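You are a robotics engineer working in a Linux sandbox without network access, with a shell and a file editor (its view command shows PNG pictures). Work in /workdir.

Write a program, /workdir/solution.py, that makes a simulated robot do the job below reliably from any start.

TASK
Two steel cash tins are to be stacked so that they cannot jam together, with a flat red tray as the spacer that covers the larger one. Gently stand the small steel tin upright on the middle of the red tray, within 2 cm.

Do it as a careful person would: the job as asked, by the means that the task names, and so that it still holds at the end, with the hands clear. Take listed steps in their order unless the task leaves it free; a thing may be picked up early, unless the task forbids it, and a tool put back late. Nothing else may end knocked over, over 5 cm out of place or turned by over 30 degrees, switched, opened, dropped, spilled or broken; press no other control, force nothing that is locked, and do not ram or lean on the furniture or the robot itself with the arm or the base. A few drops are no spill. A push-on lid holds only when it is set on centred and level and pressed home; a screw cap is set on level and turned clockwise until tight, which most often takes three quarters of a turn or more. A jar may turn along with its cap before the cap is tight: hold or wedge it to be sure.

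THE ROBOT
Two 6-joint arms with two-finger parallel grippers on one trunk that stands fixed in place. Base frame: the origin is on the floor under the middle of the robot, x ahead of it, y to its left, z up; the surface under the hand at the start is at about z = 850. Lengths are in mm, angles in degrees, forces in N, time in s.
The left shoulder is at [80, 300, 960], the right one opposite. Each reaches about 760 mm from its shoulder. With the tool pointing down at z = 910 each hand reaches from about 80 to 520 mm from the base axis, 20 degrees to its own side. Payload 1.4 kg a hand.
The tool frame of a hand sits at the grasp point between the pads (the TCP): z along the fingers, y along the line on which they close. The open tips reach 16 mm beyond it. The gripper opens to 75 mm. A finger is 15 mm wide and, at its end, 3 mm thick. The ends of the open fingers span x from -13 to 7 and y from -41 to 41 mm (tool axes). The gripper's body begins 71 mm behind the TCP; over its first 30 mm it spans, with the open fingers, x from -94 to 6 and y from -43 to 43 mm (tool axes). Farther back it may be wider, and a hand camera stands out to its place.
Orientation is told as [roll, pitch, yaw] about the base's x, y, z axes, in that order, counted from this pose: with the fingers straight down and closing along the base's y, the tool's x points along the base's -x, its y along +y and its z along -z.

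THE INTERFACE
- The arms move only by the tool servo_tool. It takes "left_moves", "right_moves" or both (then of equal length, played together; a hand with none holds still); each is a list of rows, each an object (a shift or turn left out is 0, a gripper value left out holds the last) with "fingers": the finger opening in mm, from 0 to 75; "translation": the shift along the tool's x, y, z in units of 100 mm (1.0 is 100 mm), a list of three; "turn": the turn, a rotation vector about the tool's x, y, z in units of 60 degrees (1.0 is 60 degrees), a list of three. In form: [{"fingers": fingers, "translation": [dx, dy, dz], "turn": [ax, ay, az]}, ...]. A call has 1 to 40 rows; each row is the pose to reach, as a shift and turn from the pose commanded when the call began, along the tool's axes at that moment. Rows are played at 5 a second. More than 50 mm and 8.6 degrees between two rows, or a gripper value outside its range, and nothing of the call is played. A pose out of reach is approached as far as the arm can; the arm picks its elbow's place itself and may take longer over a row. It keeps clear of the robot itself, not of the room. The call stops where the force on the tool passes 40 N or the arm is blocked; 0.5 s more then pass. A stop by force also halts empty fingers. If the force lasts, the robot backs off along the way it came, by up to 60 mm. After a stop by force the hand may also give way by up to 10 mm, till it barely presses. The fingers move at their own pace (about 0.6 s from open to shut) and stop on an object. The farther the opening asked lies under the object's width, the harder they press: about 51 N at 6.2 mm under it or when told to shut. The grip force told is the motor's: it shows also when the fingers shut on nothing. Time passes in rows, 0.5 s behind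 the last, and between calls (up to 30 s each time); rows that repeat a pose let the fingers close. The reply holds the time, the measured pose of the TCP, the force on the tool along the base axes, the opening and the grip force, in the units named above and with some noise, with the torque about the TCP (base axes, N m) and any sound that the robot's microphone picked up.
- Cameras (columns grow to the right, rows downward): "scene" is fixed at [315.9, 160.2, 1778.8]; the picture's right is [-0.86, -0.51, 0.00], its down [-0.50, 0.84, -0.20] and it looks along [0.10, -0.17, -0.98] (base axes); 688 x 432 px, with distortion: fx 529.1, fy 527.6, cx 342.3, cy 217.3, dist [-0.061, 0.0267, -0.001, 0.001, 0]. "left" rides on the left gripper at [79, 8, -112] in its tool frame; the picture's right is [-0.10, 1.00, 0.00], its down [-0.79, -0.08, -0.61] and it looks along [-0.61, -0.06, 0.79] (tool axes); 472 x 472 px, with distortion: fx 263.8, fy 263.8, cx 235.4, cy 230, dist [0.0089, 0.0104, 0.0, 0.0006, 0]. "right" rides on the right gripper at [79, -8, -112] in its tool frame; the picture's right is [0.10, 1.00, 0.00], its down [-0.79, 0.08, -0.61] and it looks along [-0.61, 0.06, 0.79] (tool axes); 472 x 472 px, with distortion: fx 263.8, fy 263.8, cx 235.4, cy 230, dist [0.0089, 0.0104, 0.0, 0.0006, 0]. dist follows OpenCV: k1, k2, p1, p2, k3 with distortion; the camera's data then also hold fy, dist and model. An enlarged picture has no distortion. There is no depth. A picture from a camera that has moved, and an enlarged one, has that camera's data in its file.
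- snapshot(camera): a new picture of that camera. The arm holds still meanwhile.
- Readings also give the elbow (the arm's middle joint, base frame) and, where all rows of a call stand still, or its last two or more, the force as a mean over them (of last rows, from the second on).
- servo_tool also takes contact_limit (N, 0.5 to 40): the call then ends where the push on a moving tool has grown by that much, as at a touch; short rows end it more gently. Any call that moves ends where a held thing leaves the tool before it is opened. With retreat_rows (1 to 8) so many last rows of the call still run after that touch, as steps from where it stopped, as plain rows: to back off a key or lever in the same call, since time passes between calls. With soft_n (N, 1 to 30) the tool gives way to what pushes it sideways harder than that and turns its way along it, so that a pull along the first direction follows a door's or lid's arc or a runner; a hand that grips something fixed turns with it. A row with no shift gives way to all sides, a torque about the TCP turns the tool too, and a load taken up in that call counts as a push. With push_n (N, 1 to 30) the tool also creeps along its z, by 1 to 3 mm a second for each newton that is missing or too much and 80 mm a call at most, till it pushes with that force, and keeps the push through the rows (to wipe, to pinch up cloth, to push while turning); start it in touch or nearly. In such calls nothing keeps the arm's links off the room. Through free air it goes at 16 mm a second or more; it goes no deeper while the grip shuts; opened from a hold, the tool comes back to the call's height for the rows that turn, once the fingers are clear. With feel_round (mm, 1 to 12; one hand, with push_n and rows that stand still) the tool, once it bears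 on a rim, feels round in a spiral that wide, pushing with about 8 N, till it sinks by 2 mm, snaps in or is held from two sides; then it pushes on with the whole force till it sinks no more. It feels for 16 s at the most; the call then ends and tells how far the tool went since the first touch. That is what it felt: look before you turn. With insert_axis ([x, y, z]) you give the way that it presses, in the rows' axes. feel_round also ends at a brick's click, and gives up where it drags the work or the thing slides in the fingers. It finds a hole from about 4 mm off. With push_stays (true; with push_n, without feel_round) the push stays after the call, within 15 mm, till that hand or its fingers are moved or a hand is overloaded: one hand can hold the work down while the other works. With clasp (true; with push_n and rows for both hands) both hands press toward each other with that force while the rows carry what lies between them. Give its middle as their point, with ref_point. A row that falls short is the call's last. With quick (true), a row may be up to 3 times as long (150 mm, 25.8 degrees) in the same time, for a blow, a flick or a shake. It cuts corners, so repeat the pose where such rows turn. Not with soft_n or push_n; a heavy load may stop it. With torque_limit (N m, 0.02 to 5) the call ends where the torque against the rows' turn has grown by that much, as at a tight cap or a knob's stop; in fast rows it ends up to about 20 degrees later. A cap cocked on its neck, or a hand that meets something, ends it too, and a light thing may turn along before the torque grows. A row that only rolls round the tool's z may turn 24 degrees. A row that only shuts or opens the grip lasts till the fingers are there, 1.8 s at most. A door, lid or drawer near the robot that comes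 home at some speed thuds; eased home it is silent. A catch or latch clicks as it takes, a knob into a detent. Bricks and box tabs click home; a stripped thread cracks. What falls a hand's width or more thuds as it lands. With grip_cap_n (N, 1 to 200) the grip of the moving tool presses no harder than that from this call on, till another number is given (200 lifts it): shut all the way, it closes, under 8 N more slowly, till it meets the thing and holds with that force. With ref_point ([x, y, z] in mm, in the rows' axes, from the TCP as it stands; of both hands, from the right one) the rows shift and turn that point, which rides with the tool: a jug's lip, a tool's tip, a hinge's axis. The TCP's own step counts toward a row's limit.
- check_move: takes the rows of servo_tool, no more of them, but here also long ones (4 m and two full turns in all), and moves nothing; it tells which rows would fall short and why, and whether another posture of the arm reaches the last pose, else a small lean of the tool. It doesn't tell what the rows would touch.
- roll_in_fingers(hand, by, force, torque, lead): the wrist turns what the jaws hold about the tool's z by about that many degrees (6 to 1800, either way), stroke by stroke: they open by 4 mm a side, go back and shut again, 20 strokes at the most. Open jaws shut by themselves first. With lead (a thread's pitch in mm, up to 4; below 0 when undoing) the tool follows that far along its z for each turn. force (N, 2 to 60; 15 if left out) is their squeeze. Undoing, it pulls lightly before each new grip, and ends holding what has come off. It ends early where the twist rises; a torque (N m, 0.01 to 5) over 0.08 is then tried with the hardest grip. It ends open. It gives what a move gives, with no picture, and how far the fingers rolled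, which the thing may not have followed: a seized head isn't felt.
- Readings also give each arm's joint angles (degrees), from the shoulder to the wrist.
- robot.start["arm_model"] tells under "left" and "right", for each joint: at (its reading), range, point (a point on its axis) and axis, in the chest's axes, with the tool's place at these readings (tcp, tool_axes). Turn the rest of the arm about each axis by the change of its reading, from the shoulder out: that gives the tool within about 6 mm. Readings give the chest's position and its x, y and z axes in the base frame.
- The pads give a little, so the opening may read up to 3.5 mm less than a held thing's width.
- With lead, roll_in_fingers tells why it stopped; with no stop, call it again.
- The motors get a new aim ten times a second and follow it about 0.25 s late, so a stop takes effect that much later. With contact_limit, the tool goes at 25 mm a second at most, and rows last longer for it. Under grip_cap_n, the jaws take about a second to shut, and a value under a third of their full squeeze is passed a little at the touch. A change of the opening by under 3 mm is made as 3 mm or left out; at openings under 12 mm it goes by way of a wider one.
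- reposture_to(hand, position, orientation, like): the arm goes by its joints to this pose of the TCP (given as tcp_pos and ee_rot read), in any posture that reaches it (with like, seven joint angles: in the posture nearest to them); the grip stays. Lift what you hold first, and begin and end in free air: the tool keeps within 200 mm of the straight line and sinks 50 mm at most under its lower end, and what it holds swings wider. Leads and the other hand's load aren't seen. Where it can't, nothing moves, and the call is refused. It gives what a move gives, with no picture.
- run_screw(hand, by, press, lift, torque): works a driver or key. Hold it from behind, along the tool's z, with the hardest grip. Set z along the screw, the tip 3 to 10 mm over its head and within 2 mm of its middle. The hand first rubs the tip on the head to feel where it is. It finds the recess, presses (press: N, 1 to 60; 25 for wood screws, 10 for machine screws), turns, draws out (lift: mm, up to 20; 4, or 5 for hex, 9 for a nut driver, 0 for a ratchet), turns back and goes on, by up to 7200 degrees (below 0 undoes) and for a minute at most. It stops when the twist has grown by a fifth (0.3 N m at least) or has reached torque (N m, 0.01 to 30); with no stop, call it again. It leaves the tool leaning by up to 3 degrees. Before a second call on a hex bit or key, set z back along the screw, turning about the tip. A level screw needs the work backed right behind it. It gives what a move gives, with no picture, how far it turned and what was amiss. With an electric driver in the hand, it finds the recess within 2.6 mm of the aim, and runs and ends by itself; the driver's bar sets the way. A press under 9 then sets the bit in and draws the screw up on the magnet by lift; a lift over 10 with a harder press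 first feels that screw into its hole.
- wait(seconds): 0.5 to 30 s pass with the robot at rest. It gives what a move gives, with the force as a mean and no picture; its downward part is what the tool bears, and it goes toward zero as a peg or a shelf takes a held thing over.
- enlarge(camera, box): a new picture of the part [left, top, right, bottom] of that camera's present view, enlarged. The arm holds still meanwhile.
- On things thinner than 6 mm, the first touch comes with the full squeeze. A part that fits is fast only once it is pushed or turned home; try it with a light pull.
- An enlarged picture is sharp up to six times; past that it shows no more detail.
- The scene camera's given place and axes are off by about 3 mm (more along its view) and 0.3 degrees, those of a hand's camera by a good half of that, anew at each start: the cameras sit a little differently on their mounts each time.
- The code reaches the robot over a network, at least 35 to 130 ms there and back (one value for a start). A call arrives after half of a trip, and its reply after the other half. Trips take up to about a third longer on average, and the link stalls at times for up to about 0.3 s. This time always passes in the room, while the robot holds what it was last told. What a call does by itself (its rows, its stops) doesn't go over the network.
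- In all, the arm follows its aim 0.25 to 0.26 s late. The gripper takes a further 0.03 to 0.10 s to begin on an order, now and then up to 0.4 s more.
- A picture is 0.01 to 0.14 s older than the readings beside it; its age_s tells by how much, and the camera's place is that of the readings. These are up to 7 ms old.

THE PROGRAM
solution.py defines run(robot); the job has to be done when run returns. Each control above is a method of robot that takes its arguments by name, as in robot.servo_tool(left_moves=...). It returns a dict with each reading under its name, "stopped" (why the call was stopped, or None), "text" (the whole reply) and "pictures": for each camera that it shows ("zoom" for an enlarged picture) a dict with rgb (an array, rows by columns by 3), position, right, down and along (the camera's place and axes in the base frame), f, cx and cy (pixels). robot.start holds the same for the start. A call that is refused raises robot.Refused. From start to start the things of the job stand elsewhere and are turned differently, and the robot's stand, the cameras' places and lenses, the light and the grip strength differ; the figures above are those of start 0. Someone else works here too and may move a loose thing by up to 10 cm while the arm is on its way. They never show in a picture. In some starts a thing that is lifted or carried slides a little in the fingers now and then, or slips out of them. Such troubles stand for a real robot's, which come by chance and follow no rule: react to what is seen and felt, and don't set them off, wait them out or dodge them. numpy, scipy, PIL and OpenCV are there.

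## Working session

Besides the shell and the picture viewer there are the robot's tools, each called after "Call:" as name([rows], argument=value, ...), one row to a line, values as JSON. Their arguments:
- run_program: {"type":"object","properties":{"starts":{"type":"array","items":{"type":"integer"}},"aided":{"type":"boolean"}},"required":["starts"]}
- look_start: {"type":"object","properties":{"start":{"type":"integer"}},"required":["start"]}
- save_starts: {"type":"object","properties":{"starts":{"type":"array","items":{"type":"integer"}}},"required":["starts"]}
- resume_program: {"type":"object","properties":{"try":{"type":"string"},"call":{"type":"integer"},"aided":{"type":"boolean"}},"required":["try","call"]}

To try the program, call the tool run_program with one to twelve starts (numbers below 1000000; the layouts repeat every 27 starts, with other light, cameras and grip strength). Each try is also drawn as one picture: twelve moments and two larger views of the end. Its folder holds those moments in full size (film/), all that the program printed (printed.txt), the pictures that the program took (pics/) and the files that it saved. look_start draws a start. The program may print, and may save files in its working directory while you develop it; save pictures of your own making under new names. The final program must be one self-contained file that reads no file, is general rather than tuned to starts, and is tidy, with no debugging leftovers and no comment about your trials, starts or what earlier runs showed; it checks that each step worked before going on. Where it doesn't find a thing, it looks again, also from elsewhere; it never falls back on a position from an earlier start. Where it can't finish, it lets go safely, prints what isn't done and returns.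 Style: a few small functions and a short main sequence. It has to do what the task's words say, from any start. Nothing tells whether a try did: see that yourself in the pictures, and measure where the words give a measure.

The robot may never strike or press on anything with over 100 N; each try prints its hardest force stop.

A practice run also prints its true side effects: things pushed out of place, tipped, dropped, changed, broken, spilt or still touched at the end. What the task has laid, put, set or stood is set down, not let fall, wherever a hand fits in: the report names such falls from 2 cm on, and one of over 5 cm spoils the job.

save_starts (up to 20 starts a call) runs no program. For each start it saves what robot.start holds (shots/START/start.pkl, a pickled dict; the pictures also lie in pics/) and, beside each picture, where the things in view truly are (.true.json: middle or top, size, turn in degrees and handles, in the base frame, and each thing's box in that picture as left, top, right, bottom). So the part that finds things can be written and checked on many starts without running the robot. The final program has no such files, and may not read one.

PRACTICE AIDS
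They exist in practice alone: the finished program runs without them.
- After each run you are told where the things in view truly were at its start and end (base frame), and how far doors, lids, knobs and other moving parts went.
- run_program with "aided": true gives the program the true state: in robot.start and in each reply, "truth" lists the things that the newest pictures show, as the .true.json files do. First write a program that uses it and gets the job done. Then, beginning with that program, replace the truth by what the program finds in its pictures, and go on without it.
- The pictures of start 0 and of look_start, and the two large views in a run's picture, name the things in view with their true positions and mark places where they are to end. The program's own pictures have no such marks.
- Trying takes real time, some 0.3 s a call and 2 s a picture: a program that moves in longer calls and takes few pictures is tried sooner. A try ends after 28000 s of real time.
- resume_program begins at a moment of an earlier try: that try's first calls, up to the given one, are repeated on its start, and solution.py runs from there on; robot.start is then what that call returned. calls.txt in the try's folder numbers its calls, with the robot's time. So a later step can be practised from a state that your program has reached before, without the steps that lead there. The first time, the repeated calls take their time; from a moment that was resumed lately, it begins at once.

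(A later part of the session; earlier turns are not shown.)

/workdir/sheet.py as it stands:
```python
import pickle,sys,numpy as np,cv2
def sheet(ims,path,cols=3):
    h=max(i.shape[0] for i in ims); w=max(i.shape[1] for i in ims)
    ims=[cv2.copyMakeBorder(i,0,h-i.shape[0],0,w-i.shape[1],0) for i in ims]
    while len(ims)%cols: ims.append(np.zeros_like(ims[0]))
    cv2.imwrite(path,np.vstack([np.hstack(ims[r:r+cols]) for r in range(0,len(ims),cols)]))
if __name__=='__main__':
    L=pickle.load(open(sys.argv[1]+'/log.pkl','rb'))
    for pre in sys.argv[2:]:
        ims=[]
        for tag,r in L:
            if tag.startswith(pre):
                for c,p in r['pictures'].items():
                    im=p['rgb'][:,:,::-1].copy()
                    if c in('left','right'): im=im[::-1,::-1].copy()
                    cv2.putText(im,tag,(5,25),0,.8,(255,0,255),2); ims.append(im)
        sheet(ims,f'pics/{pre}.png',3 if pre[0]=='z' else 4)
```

View /workdir/pics/a.png

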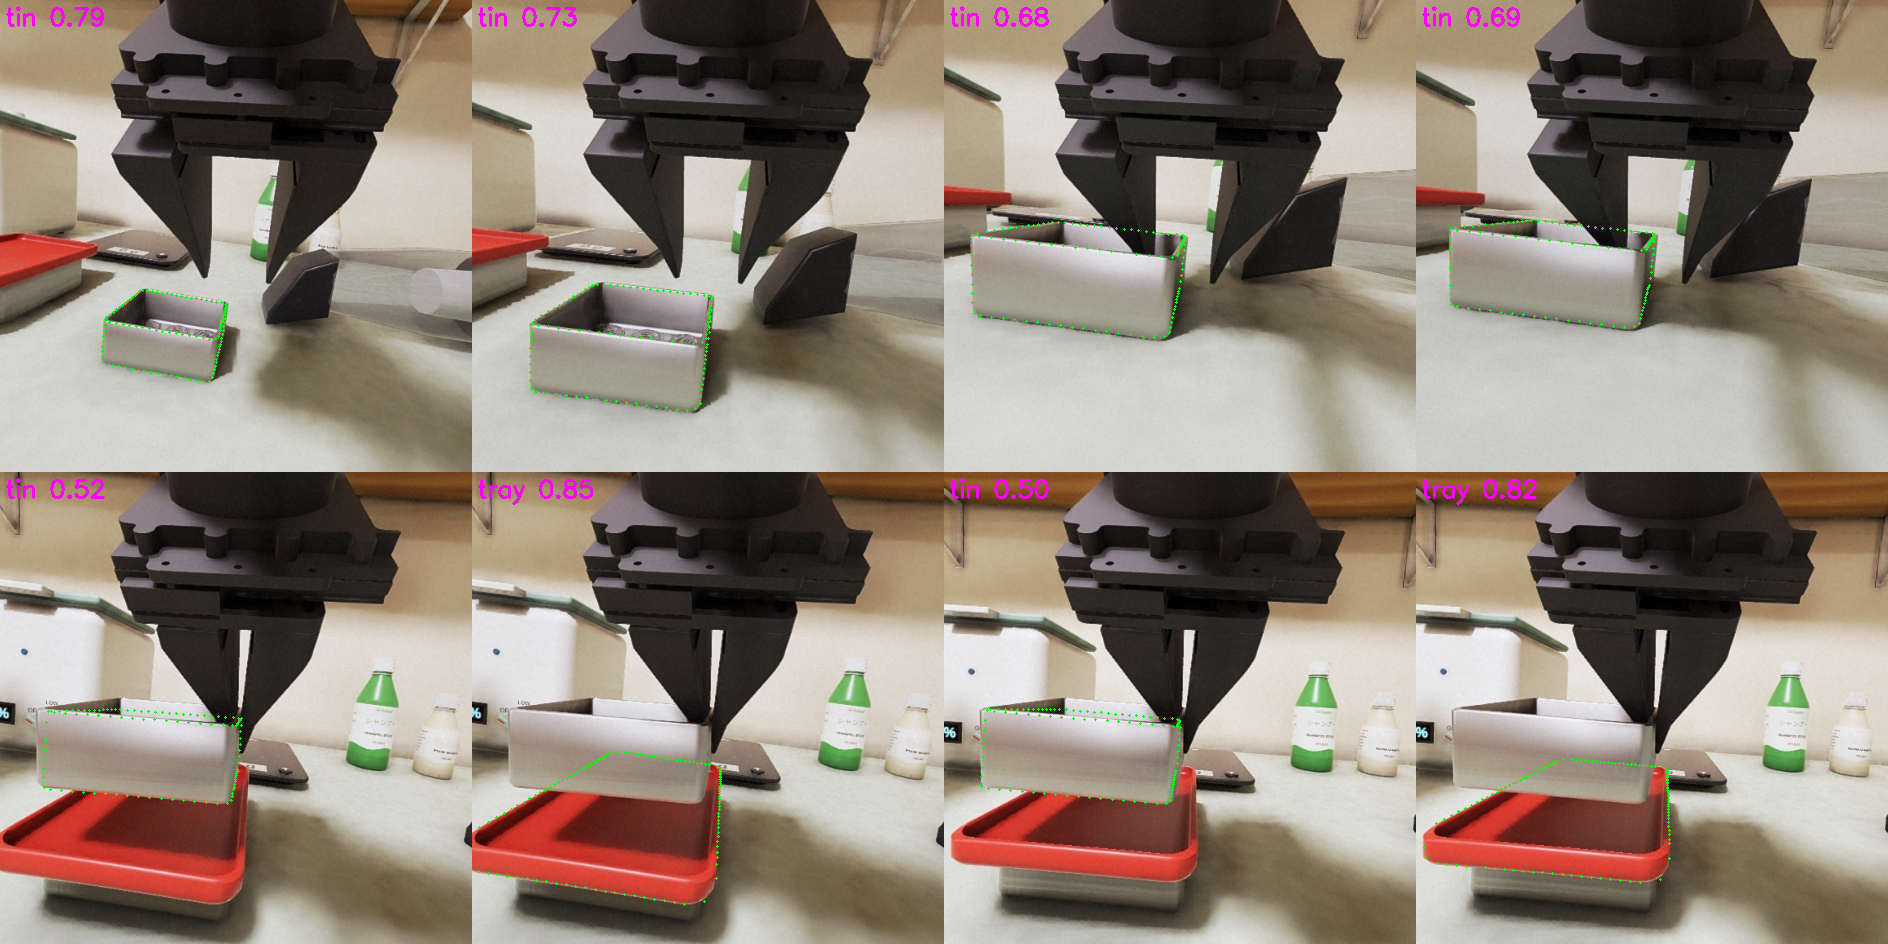

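```bash
cd /workdir; ls; wc -l main.py dev.py; cat main.py
```

```text
dev.py
dev2.py
errs.py
exp.py
explore4.py
kin.py
main.py
mont.py
pics
runs
sheet.py
shots
solution.py
start0
summ.py
t_cal.py
t_chain.py
t_feat.py
t_hand.py
t_neg.py
t_reach.py
t_search.py
t_top.py
t_zoom.py
v1.py
v2.py
v3.py
vis.py
  527 main.py
   62 dev.py
  589 total
"""Stand the small steel tin upright on the middle of the red tray.

The scene camera finds the tin and the tray. One hand pinches a side wall of the tin, its own
camera guiding it, and lowers the tin until the tray takes it. The scene camera checks the result.
A thing's frame lies in the middle of its foot. Lengths are in mm, angles in degrees.
"""
from collections import namedtuple
from itertools import product

import cv2
import numpy as np
from numpy.linalg import inv, norm
from scipy.spatial.transform import Rotation

Thing = namedtuple("Thing", "name length width height corner red frame")
TIN = Thing("tin", 68.0, 84.0, 34.0, 6.0, False, None)
TRAY = Thing("tray", 160.0, 110.0, 12.0, 12.0, True, None)
COUNTER_Z = 850.0
TRAY_Z = COUNTER_Z + 34.0
TRAY_WALL = 4.0
AREA = (300.0, 780.0, -460.0, 460.0)  # x and y ranges that are searched
CELL = 2.0
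UP = np.array([0.0, 0.0, 1.0])

TILT = 45.0  # of the fingers, forward from straight down
GRIP_DEPTH = 4.0  # of the grasp point under the tin's rim
OPENING = 32.0
STAND_OFF = (-70, 0, 80)
ATTEMPTS = 6

# Expected errors of a guess: three shifts, then three turns, in the base axes.
LEVEL = np.array([5, 5, 6, 0.2, 0.2, 3])
ROUGH = np.array([6, 8, 6, 3, 3, 3])
CLOSE = np.array([3, 4, 2.5, 1.2, 1.2, 1.2])
IN_HAND = np.array([3, 3, 3, 3, 4, 2])


class Setback(Exception):
    """A step did not work."""


# ---------------------------------------------------------------- geometry

def pose(position=(0, 0, 0), yaw=0.0, pitch=0.0, roll=0.0):
    frame = np.eye(4)
    frame[:3, :3] = Rotation.from_euler("xyz", [roll, pitch, yaw], degrees=True).as_matrix()
    frame[:3, 3] = position
    return frame


def apply(frame, points):
    return np.asarray(points, float) @ frame[:3, :3].T + frame[:3, 3]


def yaw_of(frame):
    return np.degrees(np.arctan2(frame[1, 0], frame[0, 0]))


def difference(start, end):
    """The shift and the rotation vector from one frame to another, in the first one's axes."""
    change = inv(start) @ end
    return change[:3, 3], Rotation.from_matrix(change[:3, :3]).as_rotvec(degrees=True)


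def shifted(frame, shift):
    return pose(shift) @ frame


def facings(thing):
    """The same thing in each frame whose x axis runs along a wall and away from the robot."""
    for quarters in range(4):
        frame = thing.frame @ pose(yaw=90 * quarters)
        length, width = (thing.width, thing.length) if quarters % 2 else (thing.length, thing.width)
        if abs(yaw_of(frame)) < 70:
            yield thing._replace(length=length, width=width, frame=frame)


def ring(thing):
    """Points round a thing's foot and their outward normals, as a list of four sides."""
    sides = []
    for k in range(4):
        out, half = np.roll([thing.length / 2, thing.width / 2], k)
        along = np.linspace(thing.corner - half, half - thing.corner, int(half / 2.5))
        points = [[out, t, 0] for t in along] + [[out - 0.29 * thing.corner, half - 0.29 * thing.corner, 0]]
        normals = [[1, 0, 0]] * len(along) + [[0.707, 0.707, 0]]
        sides.append(np.hstack([apply(pose(yaw=90 * k), points), apply(pose(yaw=90 * k), normals)]))
    return sides


def corners(thing):
    unit = np.array(list(product((-0.5, 0.5), (-0.5, 0.5), (0, 1))))
    return apply(thing.frame, unit * [thing.length, thing.width, thing.height])


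def outside(thing, points):
    """How far points lie outside a thing's footprint; below 0 inside it."""
    local = apply(inv(thing.frame), points)[..., :2]
    return np.max(np.abs(local) - [thing.length / 2, thing.width / 2], -1)


# ---------------------------------------------------------------- vision

def project(picture, points):
    """Pixel places (column, row) of points in the base frame."""
    rays = points - picture["position"]
    depth = np.maximum(rays @ picture["along"], 1.0)
    x, y = rays @ picture["right"] / depth, rays @ picture["down"] / depth
    k1, k2, p1, p2, k3 = picture.get("dist", np.zeros(5))
    r2 = np.minimum(x * x + y * y, 2.0)
    radial = 1 + r2 * (k1 + r2 * (k2 + r2 * k3))
    u = x * radial + 2 * p1 * x * y + p2 * (r2 + 2 * x * x)
    v = y * radial + 2 * p2 * x * y + p1 * (r2 + 2 * y * y)
    return np.stack([u * picture["f"] + picture["cx"], v * picture.get("fy", picture["f"]) + picture["cy"]], -1)


def sample(image, pixels):
    pixels = pixels.astype(np.float32)
    return cv2.remap(image, pixels[..., 0], pixels[..., 1], cv2.INTER_LINEAR)


def red_mask(rgb):
    """1 on the large red patches of a picture, with their holes filled."""
    r, g, b = np.moveaxis(cv2.GaussianBlur(rgb.astype(np.float32), (0, 0), 0.8), -1, 0)
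    red = np.uint8(r - g - 1.5 * np.abs(g - b) > 0.2 * (r + 25))
    patches = cv2.findContours(red, cv2.RETR_EXTERNAL, cv2.CHAIN_APPROX_SIMPLE)[0]
    areas = [cv2.contourArea(patch) for patch in patches]
    large = [patch for patch, area in zip(patches, areas) if area > 0.1 * max(areas)]
    return cv2.drawContours(np.zeros(red.shape, np.float32), large, -1, 1, cv2.FILLED)


def edge_field(rgb, thing):
    """Thin edges; each holds its doubled normal direction, scaled by its strength (0 to 1)."""
    if thing.red:
        image = cv2.GaussianBlur(red_mask(rgb), (0, 0), 1.0)[..., None]
    else:
        image = np.log(cv2.GaussianBlur(rgb.astype(np.float32), (0, 0), 0.8) + 20)
    tensor = ((np.gradient(image, axis=1) + 1j * np.gradient(image, axis=0)) ** 2).mean(-1)
    size, normal = np.sqrt(np.abs(tensor)).astype(np.float32), np.angle(tensor) / 2
    grid = np.dstack(np.meshgrid(np.arange(size.shape[1]), np.arange(size.shape[0])))
    step = np.dstack([np.cos(normal), np.sin(normal)])
    ridge = (size >= sample(size, grid + step)) & (size > sample(size, grid - step))
    weight = ridge * np.clip((size - 0.01) / 0.04, 0, 1)
    return (weight[..., None] * np.dstack([np.cos(2 * normal), np.sin(2 * normal)])).astype(np.float32)


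def spread(field, blur):
    return cv2.GaussianBlur(field, (0, 0), blur) * np.float32(blur * 2.5)


def outline(thing, eye, bevel=0.5):
    """The edges seen from eye, in the thing's own frame: points, directions, and which are the far rim."""
    foot, normals = np.hsplit(np.vstack(ring(thing)), 2)
    along = np.cross(UP, normals)
    facing = np.sum((eye - foot) * normals, 1) > 0
    top = ~facing if thing.red else np.ones_like(facing)
    inset = foot - bevel * normals
    points = [inset[top] + (thing.height - bevel) * UP, inset[facing] + bevel * UP]
    directions = [along[top], along[facing]]
    if eye[2] < norm(eye[:2]):
        bearing = np.angle((foot - eye)[:, :2] @ [1, 1j] / -(eye[:2] @ [1, 1j]))
        heights = np.arange(5, thing.height - 3, 4)[:, None]
        for flank in (bearing.argmin(), bearing.argmax()):
            points.append(foot[flank] + heights * UP)
            directions.append(np.ones_like(heights) * UP)
    return np.vstack(points), np.vstack(directions), np.flatnonzero(~facing[top])


def fit(picture, thing, sigma, pivot, hidden=None):
    """The frame near the thing's whose outline lies best on the picture's edges, and how well (0 to 1).

    The turns of sigma are about pivot; hidden holds the corners of what stands in front.
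    """
    visible = np.ones(picture["rgb"].shape[:2], np.float32)
    if hidden is not None:
        hull = cv2.convexHull(project(picture, hidden).astype(np.int32))
        visible = cv2.erode(cv2.fillConvexPoly(visible, hull, 0), np.ones((7, 7)))
    field = edge_field(picture["rgb"], thing) * visible[..., None]

    def frames_of(trials):
        change = np.tile(np.eye(4), (len(trials), 1, 1))
        change[:, :3, :3] = Rotation.from_rotvec((trials * sigma)[:, 3:], degrees=True).as_matrix()
        change[:, :3, 3] = pivot + (trials * sigma)[:, :3] - change[:, :3, :3] @ pivot
        return change @ thing.frame

    def match(frames, edges):
        eyes = inv(frames)[:, :3] @ np.append(picture["position"], 1)
        points, directions, far_rim = outline(thing, eyes[0])
        turns = frames[:, :3, :3].transpose(0, 2, 1)
        placed = points @ turns + frames[:, None, :3, 3]
        pixels = project(picture, placed)
        tangent = (project(picture, placed + directions @ turns) - pixels) @ [1, 1j]
        agreement = np.clip(-(sample(edges, pixels) @ [1, 1j] * np.exp(-2j * np.angle(tangent))).real, 0, 1)
        # Seen edge on, the far rim would count the near one's edge again.
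        agreement[:, far_rim] *= np.clip((eyes[:, 2:] - thing.height) / 8, 0.5, 1)
        weights = np.sqrt(np.abs(tangent[0])) * sample(visible, pixels[:1])[0]
        return agreement @ weights / max(weights.sum(), 30)

    rng = np.random.default_rng(0)
    trials = np.vstack([np.zeros(6), rng.normal(size=(4000, 6)) * 1.3])
    for blur in (8, 6, 4.5, 3.2, 2.3, 1.7, 1.3):
        edges = spread(field, blur)
        for _ in range(4):
            merit = match(frames_of(trials), edges) - 0.004 * np.sum(trials ** 2, 1)
            best = trials[np.argsort(-merit)[:80]]
            parents = best[rng.integers(len(best), size=(3, 600))]
            trials = np.vstack([best, parents[0] + 0.6 * (parents[1] - parents[2])])
    found = frames_of(best[:10].mean(0)[None])
    return found[0], match(found, edges)[0]


def candidates(picture, thing, z):
    """The three level frames at height z that best show all four sides of the thing's rim, with their scores."""
    x, y = np.meshgrid(np.arange(*AREA[:2], CELL), np.arange(*AREA[2:], CELL))
    top_view = sample(picture["rgb"], project(picture, np.dstack([x, y, np.full_like(x, z + thing.height)])))
    edges = spread(edge_field(top_view, thing), 1.3) @ [1, 1j]
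    yaws, half = np.arange(-90, 90, 5), int(max(thing.length, thing.width) * 0.7 / CELL)
    scores = np.ones((len(yaws), *x.shape), np.float32)
    for (score, yaw), (k, side) in product(zip(scores, yaws), enumerate(ring(thing))):
        columns, rows = np.rint(apply(pose(yaw=yaw), side[:, :3])[:, :2] / CELL + half).astype(int).T
        kernel = np.zeros((2 * half + 1, 2 * half + 1), np.float32)
        kernel[rows, columns] = 1 / len(side)
        across = np.clip((edges * np.exp(-2j * np.radians(yaw + 90 * k))).real, 0, 1).astype(np.float32)
        score *= 0.1 + cv2.filter2D(across, -1, kernel, borderType=cv2.BORDER_CONSTANT)
    for _ in range(3):
        k, row, column = np.unravel_index(scores.argmax(), scores.shape)
        place = x[row, column], y[row, column], z
        yield scores[k, row, column], pose(place, yaws[k])
        scores[:, np.hypot(x - place[0], y - place[1]) < 40] = 0


def close_up(robot, camera, picture, point):
    """An enlarged picture that shows about 240 mm round a point."""
    half = 120 * picture["f"] / norm(point - picture["position"])
    size = np.array(picture["rgb"].shape[1::-1])
    middle = np.clip(project(picture, point), half, size - half)
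    box = np.clip([middle - half, middle + half], 0, size)
    return robot.enlarge(camera=camera, box=[int(edge) for edge in box.flat])["pictures"]["zoom"]


def confirm(robot, camera, picture, thing, spots):
    """The thing at that one of the likely spots where a close-up best shows its outline, or None."""
    found, best = None, 0.52
    for likeness, spot in spots:
        if likeness < 0.4 * max(likeness for likeness, _ in spots):
            continue
        zoom = close_up(robot, camera, picture, spot[:3, 3])
        frame, score = fit(zoom, thing._replace(frame=spot), LEVEL, spot[:3, 3])
        if score > best:
            ray = frame[:3, 3] - picture["position"]
            found, best = thing._replace(frame=shifted(frame, ray / ray[2] * (spot - frame)[2, 3])), score
    return found


def find_both(robot, camera, tray):
    """The tin, on the tray or on the counter, and the tray unless it is known; None for what is not seen."""
    picture = robot.snapshot(camera=camera)["pictures"][camera]
    tray = tray or confirm(robot, camera, picture, TRAY, list(candidates(picture, TRAY, TRAY_Z)))
    if tray is None:
        return None, None
    spots = [spot for z in (COUNTER_Z, TRAY_Z + TRAY_WALL) for spot in candidates(picture, TIN, z)
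             if (outside(tray, spot[1][:3, 3]) < 0) == (z > COUNTER_Z)]
    return confirm(robot, camera, picture, TIN, spots), tray


# ---------------------------------------------------------------- the arms

class Arm:
    """One arm. Its pose is the reading, turned by the lean that its camera has measured."""

    def __init__(self, robot, hand):
        self.robot, self.hand, self.side = robot, hand, 1 if hand == "left" else -1
        self.reply, self.lean = robot.start, np.eye(4)
        self.busy = False  # it has left its resting place
        self.put_back_at = None  # while it holds the tin: the tool's pose for setting it down safely

    def reading(self, lean=np.eye(4)):
        roll, pitch, yaw = self.reply[self.hand + "_ee_rot"]
        return pose(self.reply[self.hand + "_tcp_pos"]) @ lean @ pose((0, 0, 0), yaw, pitch, roll) @ pose(pitch=180)

    @property
    def tool(self):
        return self.reading(self.lean)

    @property
    def height(self):
        return self.tool[2, 3]

    @property
    def width(self):
        return self.reply[self.hand + "_width"]

    def row(self, target, part=1.0):
        shift, turn = difference(self.tool, target)
        return {"translation": (part * shift / 100).tolist(), "turn": (part * turn / 60).tolist()}

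    def play(self, rows):
        self.busy = True
        self.reply = self.robot.servo_tool(**{self.hand + "_moves": rows})
        if self.put_back_at is not None and self.width < 0.7:
            self.put_back_at = None
            raise Setback("the tin is not in the fingers")
        if self.reply["stopped"]:
            raise Setback(self.reply["stopped"])

    def move(self, target, pace=20):
        """One straight move, at pace mm a row."""
        shift, turn = difference(self.tool, target)
        count = int(np.clip(np.ceil(max(norm(shift) / pace, norm(turn) / 5)), 1, 39))
        self.play([self.row(target, min(k / count, 1)) for k in range(1, count + 2)])

    def go(self, target, pace=20, within=5):
        """Move until the readings are at the target: the soft joints fall short of each move."""
        shortfall = np.zeros(3)
        for _ in range(5):
            shift, turn = difference(self.tool, target)
            if norm(shift) < within and norm(turn) < within / 2:
                return
            if norm(shortfall) > 70:
                raise Setback(f"the {self.hand} hand does not get there")
            self.move(target, pace)
            shortfall += (target - self.tool)[:3, 3]

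    def lift_off(self):
        """The first centimetre upward, in short moves: a long one swerves as it begins."""
        target = shifted(self.tool, 11 * UP)
        for _ in range(12):
            if self.height > target[2, 3] - 4:
                return
            self.move(target, pace=6)

    def rise_to(self, height):
        self.go(shifted(self.tool, max(height - self.height, 0) * UP), pace=12, within=12)

    def fingers(self, *openings):
        self.play([{"fingers": opening} for opening in openings])

    def reaches(self, targets):
        reply = self.robot.check_move(**{self.hand + "_moves": [self.row(target) for target in targets]})
        return f"{self.hand} hand would fall short" not in reply

    def look(self):
        return self.robot.snapshot(camera=self.hand)["pictures"][self.hand]

    def see(self, picture, thing, sigma, hidden=None):
        """The thing where this hand's picture shows it, which has to be near where it is expected."""
        to_reading = self.reading() @ inv(self.tool)
        hidden = hidden and apply(to_reading, corners(hidden))
        guess = thing._replace(frame=to_reading @ thing.frame)
        frame, score = fit(picture, guess, sigma, self.tool[:3, 3], hidden)
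        if score < 0.45 or norm((frame - guess.frame)[:3, 3]) > 5 * sigma[1]:
            raise Setback(f"the {thing.name} is not where it was expected")
        return thing._replace(frame=inv(to_reading) @ frame)

    def level(self, thing):
        """Learn the hand's lean from a thing that stands level; gives the thing with the lean taken out."""
        before, upright = self.tool, np.eye(4)
        upright[:3, :3] = Rotation.from_rotvec(np.cross(thing.frame[:3, 2], UP)).as_matrix()
        self.lean = upright @ self.lean
        return thing._replace(frame=self.tool @ inv(before) @ thing.frame)

    def park(self):
        """Up and out of the tin, then back to the arm's own side."""
        self.lift_off()
        self.fingers(OPENING)
        self.rise_to(975)
        self.go(pose((310, self.side * 330, 1000), pitch=180 - TILT), pace=30, within=40)
        self.busy = False


# ---------------------------------------------------------------- the job

def survey(robot, arms):
    """The tin and the tray: from the scene camera, again with the arms aside, then from each hand."""
    tin, tray = find_both(robot, "scene", None)
    if tin is None:
        for arm in arms:
            arm.park()
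        tin, tray = find_both(robot, "scene", None)
    for arm in arms:
        if tin is None:
            arm.go(pose((330, arm.side * 130, 1000), pitch=180), pace=30)
            tin, tray = find_both(robot, arm.hand, tray)
            arm.park()
    if tin is None:
        raise Setback(f"the {'tin' if tray else 'tray'} is not to be seen")
    return tin, tray


def choose_grip(arms, tin, goal, tray):
    """The arm, its grip in the tin's frame and the facings of tin and goal that reach best, or None."""
    options = []
    for arm, side, start, end in product(arms, (1, -1), facings(tin), facings(goal)):
        wall = side * (start.width / 2 - 1.5)
        finger = wall + side * (OPENING / 2 + 5)
        low_parts = apply(start.frame, [[20, finger, 0], [-25, finger, 0], [-135, wall, 0]])
        if start.frame[2, 3] < TRAY_Z and np.any(outside(tray, low_parts) < [8, 8, 30]):
            continue
        # The slight roll presses the tin's far side down; the other way the pinch would flick it up.
        grip = pose((0, wall, TIN.height - GRIP_DEPTH), roll=2 * side) @ pose(pitch=180 - TILT)
        frames = start.frame, end.frame
        stretch = max(norm(apply(frame, [-100, wall, 0])[:2] - [80, arm.side * 300]) for frame in frames)
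        options.append((stretch + sum(abs(yaw_of(frame)) for frame in frames), arm, grip, start, end))
    for _, arm, grip, start, end in sorted(options, key=lambda option: option[0]):
        offsets = STAND_OFF, (12, 0, 0), (0, 0, 60)
        if arm.reaches([thing.frame @ pose(offset) @ grip for thing in (start, end) for offset in offsets]):
            return arm, grip, start, end
    return None


def pick_up(arm, tin, grip):
    """Home in on the tin's wall and pinch it; gives the tin as the hand last saw it."""
    arm.rise_to(965)
    arm.fingers(OPENING)
    stations = (STAND_OFF, 25, 20, ROUGH), ((-10, 0, 42), 15, 5, CLOSE), ((0, 0, 0), 8, 3.5, CLOSE)
    for offset, pace, within, sigma in stations:
        for _ in range(3):
            arm.go(tin.frame @ pose(offset) @ grip, pace, within * 0.6)
            tin = arm.level(arm.see(arm.look(), tin, sigma))
            miss = norm(difference(arm.tool, tin.frame @ pose(offset) @ grip)[0])
            if miss < within:
                break
        if miss > within + 5:
            raise Setback("the hand does not line up with the tin")
    arm.fingers(20, 12, 12, 0, 0)
    if arm.width < 0.7:
        raise Setback("the fingers missed the tin's wall")
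    arm.put_back_at = arm.tool
    return tin


def line_up(arm, tin, held, tray):
    """Carry the tin to just over the tray's middle; gives the tool's pose for standing it there."""
    stations = ((-45, 0, 35), 18, 8, ROUGH), ((0, 0, 22), 10, 4, CLOSE / [1, 1, 2, 2, 2, 2])
    for offset, pace, within, sigma in stations:
        for _ in range(3):
            arm.go(tray.frame @ pose(offset) @ inv(held), pace, within * 0.7)
            picture = arm.look()
            tin = arm.see(picture, tin._replace(frame=arm.tool @ held), IN_HAND)
            held = inv(arm.tool) @ tin.frame
            tray = arm.level(arm.see(picture, tray, sigma, hidden=tin))
            shift, turn = difference(arm.tool @ held, tray.frame @ pose(offset))
            if norm(shift) < within and norm(turn) < 4:
                break
    return tray.frame @ pose(TRAY_WALL * UP) @ inv(held)


def lower(arm, resting):
    """Lower in short steps until the hand stops following; tells whether that is at the resting pose."""
    lag = 0.0
    while lag < 35:
        gap = arm.height - resting[2, 3]
        if gap < 4 and lag > 4:
            return True
        step = np.clip(gap / 3, 3, 6)
        course = shifted(resting, gap * UP) if gap > 3 and lag < 12 else arm.tool
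        arm.move(shifted(course, -step * UP), pace=3)
        sunk = resting[2, 3] + gap - arm.height
        lag = lag + step - sunk if sunk < 1.5 else 0.0
    return False


def let_go(arm):
    """Open only a little, so that the outer finger stays off the tray's rim."""
    arm.put_back_at = None
    arm.fingers(14, 14)


def put_on_tray(arm, grip, tin, tray):
    seen = pick_up(arm, tin, grip)
    held = inv(arm.tool) @ seen.frame
    tray = tray._replace(frame=shifted(tray.frame, (seen.frame - tin.frame)[:3, 3]))
    arm.lift_off()
    arm.rise_to(tray.frame[2, 3] + 38 + grip[2, 3])
    if not lower(arm, line_up(arm, seen, held, tray)):
        raise Setback("the tin does not come down on the tray's floor")
    let_go(arm)


def bring_closer(arm, grip, tin, spot):
    seen = pick_up(arm, tin, grip)
    arm.put_back_at = shifted(spot.frame, (seen.frame - tin.frame)[:3, 3]) @ inv(seen.frame) @ arm.tool


def move_tin(arms, tin, tray):
    """Onto the tray; if no hand reaches both, first to a spot on the counter between them."""
    if plan := choose_grip(arms, tin, tray, tray):
        return put_on_tray(*plan)
    away = (tin.frame - tray.frame)[:3, 3] * [1, 1, 0]
    place = tray.frame[:3, 3] + away * min(175 / norm(away), 1)
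    spot = tin._replace(frame=pose((place[0], place[1], tin.frame[2, 3]), yaw_of(tray.frame)))
    if plan := choose_grip(arms, tin, spot, tray):
        return bring_closer(*plan)
    raise Setback("no hand reaches the tin")


def clear(arm):
    """Set the tin down if the hand still holds it, and take the hand away."""
    if arm.put_back_at is not None:
        arm.lift_off()
        arm.rise_to(arm.put_back_at[2, 3] + 25)
        arm.go(shifted(arm.put_back_at, (arm.height - arm.put_back_at[2, 3]) * UP))
        lower(arm, arm.put_back_at)
        let_go(arm)
    if arm.busy:
        arm.park()


def stands_on_middle(tin, tray):
    offset = apply(inv(tray.frame), tin.frame[:3, 3])
    return norm(offset[:2]) < 12 and outside(tray, corners(tin)).max() < -TRAY_WALL


def run(robot):
    arms = [Arm(robot, "left"), Arm(robot, "right")]
    for attempt in range(ATTEMPTS + 2):
        try:
            for arm in arms:
                clear(arm)
            tin, tray = survey(robot, arms)
            if stands_on_middle(tin, tray):
                print("Done: the tin stands on the middle of the tray.")
                return
            if attempt < ATTEMPTS:
                move_tin(arms, tin, tray)
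        except (Setback, robot.Refused) as reason:
            print(f"Setback: {reason}.")
    print("Not done: the tin does not stand on the middle of the tray.")
```

```bash
cd /workdir; cat dev.py; echo ------; cat summ.py; echo ------; cat v3.py; echo -----; cat exp.py
```

```text
# ---- development log
import pickle as _pk, traceback as _tb, sys as _sys
np.set_printoptions(precision=1, suppress=True, linewidth=200)
_LOG = []
_TXT = []
def _say(*a): _TXT.append(' '.join(str(x) for x in a))
def _eul(M): return Rotation.from_matrix(M[:3, :3]).as_euler('xyz', degrees=True)
def _caller():
    f = _sys._getframe(2); names = []
    while f and len(names) < 6:
        if not f.f_code.co_name.startswith(('_', '<')): names.append(f.f_code.co_name)
        f = f.f_back
    return '<'.join(n for n in names if n not in ('play', 'run', 'move_tin'))[:34]
def _true(r):
    out = []
    for t in r.get('truth') or []:
        if (t['name'] == 'cash tin' and t['size'][0] < 90) or t['name'] == 'cash tray':
            out.append(f"{t['name'][5:]} {t['centre']} y{t['yaw']} t{t['tilt']}")
    return ' '.join(out)
class _Spy:
    def __init__(s, robot): s.r = robot; s.start = robot.start; s.Refused = robot.Refused; s.n = 0
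    def __getattr__(s, name):
        def call(**kw):
            s.n += 1
            r = getattr(s.r, name)(**kw)
            if name == 'servo_tool':
                h = 'left' if 'left_moves' in kw else 'right'; last = kw[h + '_moves'][-1]
                _say(s.n, _caller(), h[0], 'n', len(kw[h + '_moves']), 'd %.0f' % (100 * norm(last.get('translation', [0]))), 'r %.1f' % (60 * norm(last.get('turn', [0]))),
                     r[h + '_tcp_pos'], r[h + '_ee_rot'], 'F', np.round(r[h + '_force']).astype(int), 'w', r[h + '_width'], 't', r['time'], r['stopped'] or '',
                     *[l for l in r['text'].split('\n') if not l.startswith(('left', 'right', 'time', 'chest'))])
            elif name == 'check_move': _say(s.n, 'check', r['text'][:150].replace('\n', ' '))
            else: _say(s.n, name, kw, _true(r))
            return r
        return call
_fit = fit
def fit(picture, thing, sigma, pivot, hidden=None):
    frame, score = _fit(picture, thing, sigma, pivot, hidden)
    _LOG.append((picture, tuple(thing), sigma, pivot, hidden, frame, score, len(_TXT)))
    _say('    fit', thing.name, '%.2f' % score, frame[:3, 3], _eul(frame), 'moved', (frame - thing.frame)[:3, 3])
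    return frame, score
_go = Arm.go
def _go2(self, target, *a, **k):
    _go(self, target, *a, **k)
    _say('    go left', target[:3, 3] - self.tool[:3, 3], difference(self.tool, target)[1])
Arm.go = _go2
_sd = lower
def lower(arm, resting, *a):
    _say('    resting', resting[:3, 3]); return _sd(arm, resting, *a)
_lu = line_up
def line_up(arm, tin, held, *a):
    _say('    tcp in tin', inv(held)[:3, 3]); return _lu(arm, tin, held, *a)
_print = print
def print(*a):
    _say('PRINT', *a); _print(*a)
_run = run
def run(robot):
    try: _run(_Spy(robot))
    except Exception: _say(_tb.format_exc()); raise
    finally:
        _pk.dump(_LOG, open('log.pkl', 'wb')); open('log.txt', 'w').write('\n'.join(_TXT) + '\n')
------
import sys,glob,re
for d in sorted(glob.glob(f'runs/{sys.argv[1]}_*')):
    L=open(d+'/log.txt').read().split('\n'); neg=[];pos=[]
    for i,l in enumerate(L):
        if 'fit' in l and 'enlarge' in L[i-1]:
            (neg if 'NEG' in L[i-2] else pos).append(l.split()[2])
    hand=[l.split()[1][:2]+l.split()[2][1:] for i,l in enumerate(L) if l.startswith('    fit') and 'enlarge' not in L[i-1]]
    print(d[5:],'neg',*neg,'pos',*pos,'|',*hand,[l.split('tin')[1] for l in L if 'tcp in' in l],[l for l in L if 'Setback' in l])
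------
import pickle,sys,numpy as np,cv2
from main import *
from sheet import sheet
def pic(e):
    p,th,sig,piv,hid,fr,sc,n=e; th=Thing(*th); im=p['rgb'][:,:,::-1].copy()
    pts,_,_=outline(th,apply(inv(fr),p['position']))
    for u,v in project(p,apply(fr,pts)): cv2.circle(im,(int(round(u)),int(round(v))),1,(0,255,0),-1)
    if im.shape[1]==472: im=im[::-1,::-1].copy()
    cv2.putText(im,'%s %.2f'%(th.name,sc),(5,25),0,.8,(255,0,255),2); return im
if __name__=='__main__':
    ims=[]
    for a in sys.argv[1:]:
        d,ks=a.split(':'); L=pickle.load(open(f'runs/{d}/log.pkl','rb'))
        ims+=[pic(L[k]) for k in (range(len(L)) if ks=='' else map(int,ks.split(',')))]
    sheet(ims,'pics/a.png',min(len(ims),4))
-----

def run(robot):
    np.set_printoptions(precision=1, suppress=True, linewidth=200)
    out=open('log.txt','w')
    arms=[Arm(robot,'left'),Arm(robot,'right')]; arm=arms[0]
    def state():
        T=robot.snapshot(camera='scene')['truth']
        t=[t for t in T if t['name']=='cash tin' and t['size'][0]<90][0]
        F=pose(np.array(t['centre'])-[0,0,17],t['yaw']+90)
        c=[apply(inv(F),t['centre']) for t in T if t['name']=='coin']
        return F,np.array(sorted(c,key=lambda p:p[1]))
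    F,c=state(); plain=arm.fingers
    def fingers(*o):
        if o[-1]!=0: return plain(*o)
        if method=='A': plain(*o)
        if method=='B':
            robot.servo_tool(left_moves=[{'fingers':0}]*2,grip_cap_n=5)
            arm.reply=robot.servo_tool(left_moves=[{'fingers':0}]*2,grip_cap_n=200)
        if method=='C': plain(20,12,12,8,8,4.5,4.5,0,0)
    arm.fingers=fingers
    for roll in (0,3,-3,2):
      for method in 'ABC':
        grip=pose((0,40.5,30),roll=roll)@pose(pitch=135)
        try: pick_up(arm,TIN._replace(frame=F),grip)
        except Setback as e: print(e,file=out)
        w=arm.width,arm.reply['left_grasp_force']
        let_go(arm); arm.park()
        F2,c2=state()
        print(method,roll,w,(F2-F)[:2,3],(c2-c).round(0).tolist() if len(c)==len(c2) else c2,file=out); F,c=F2,c2
    out.close()
```

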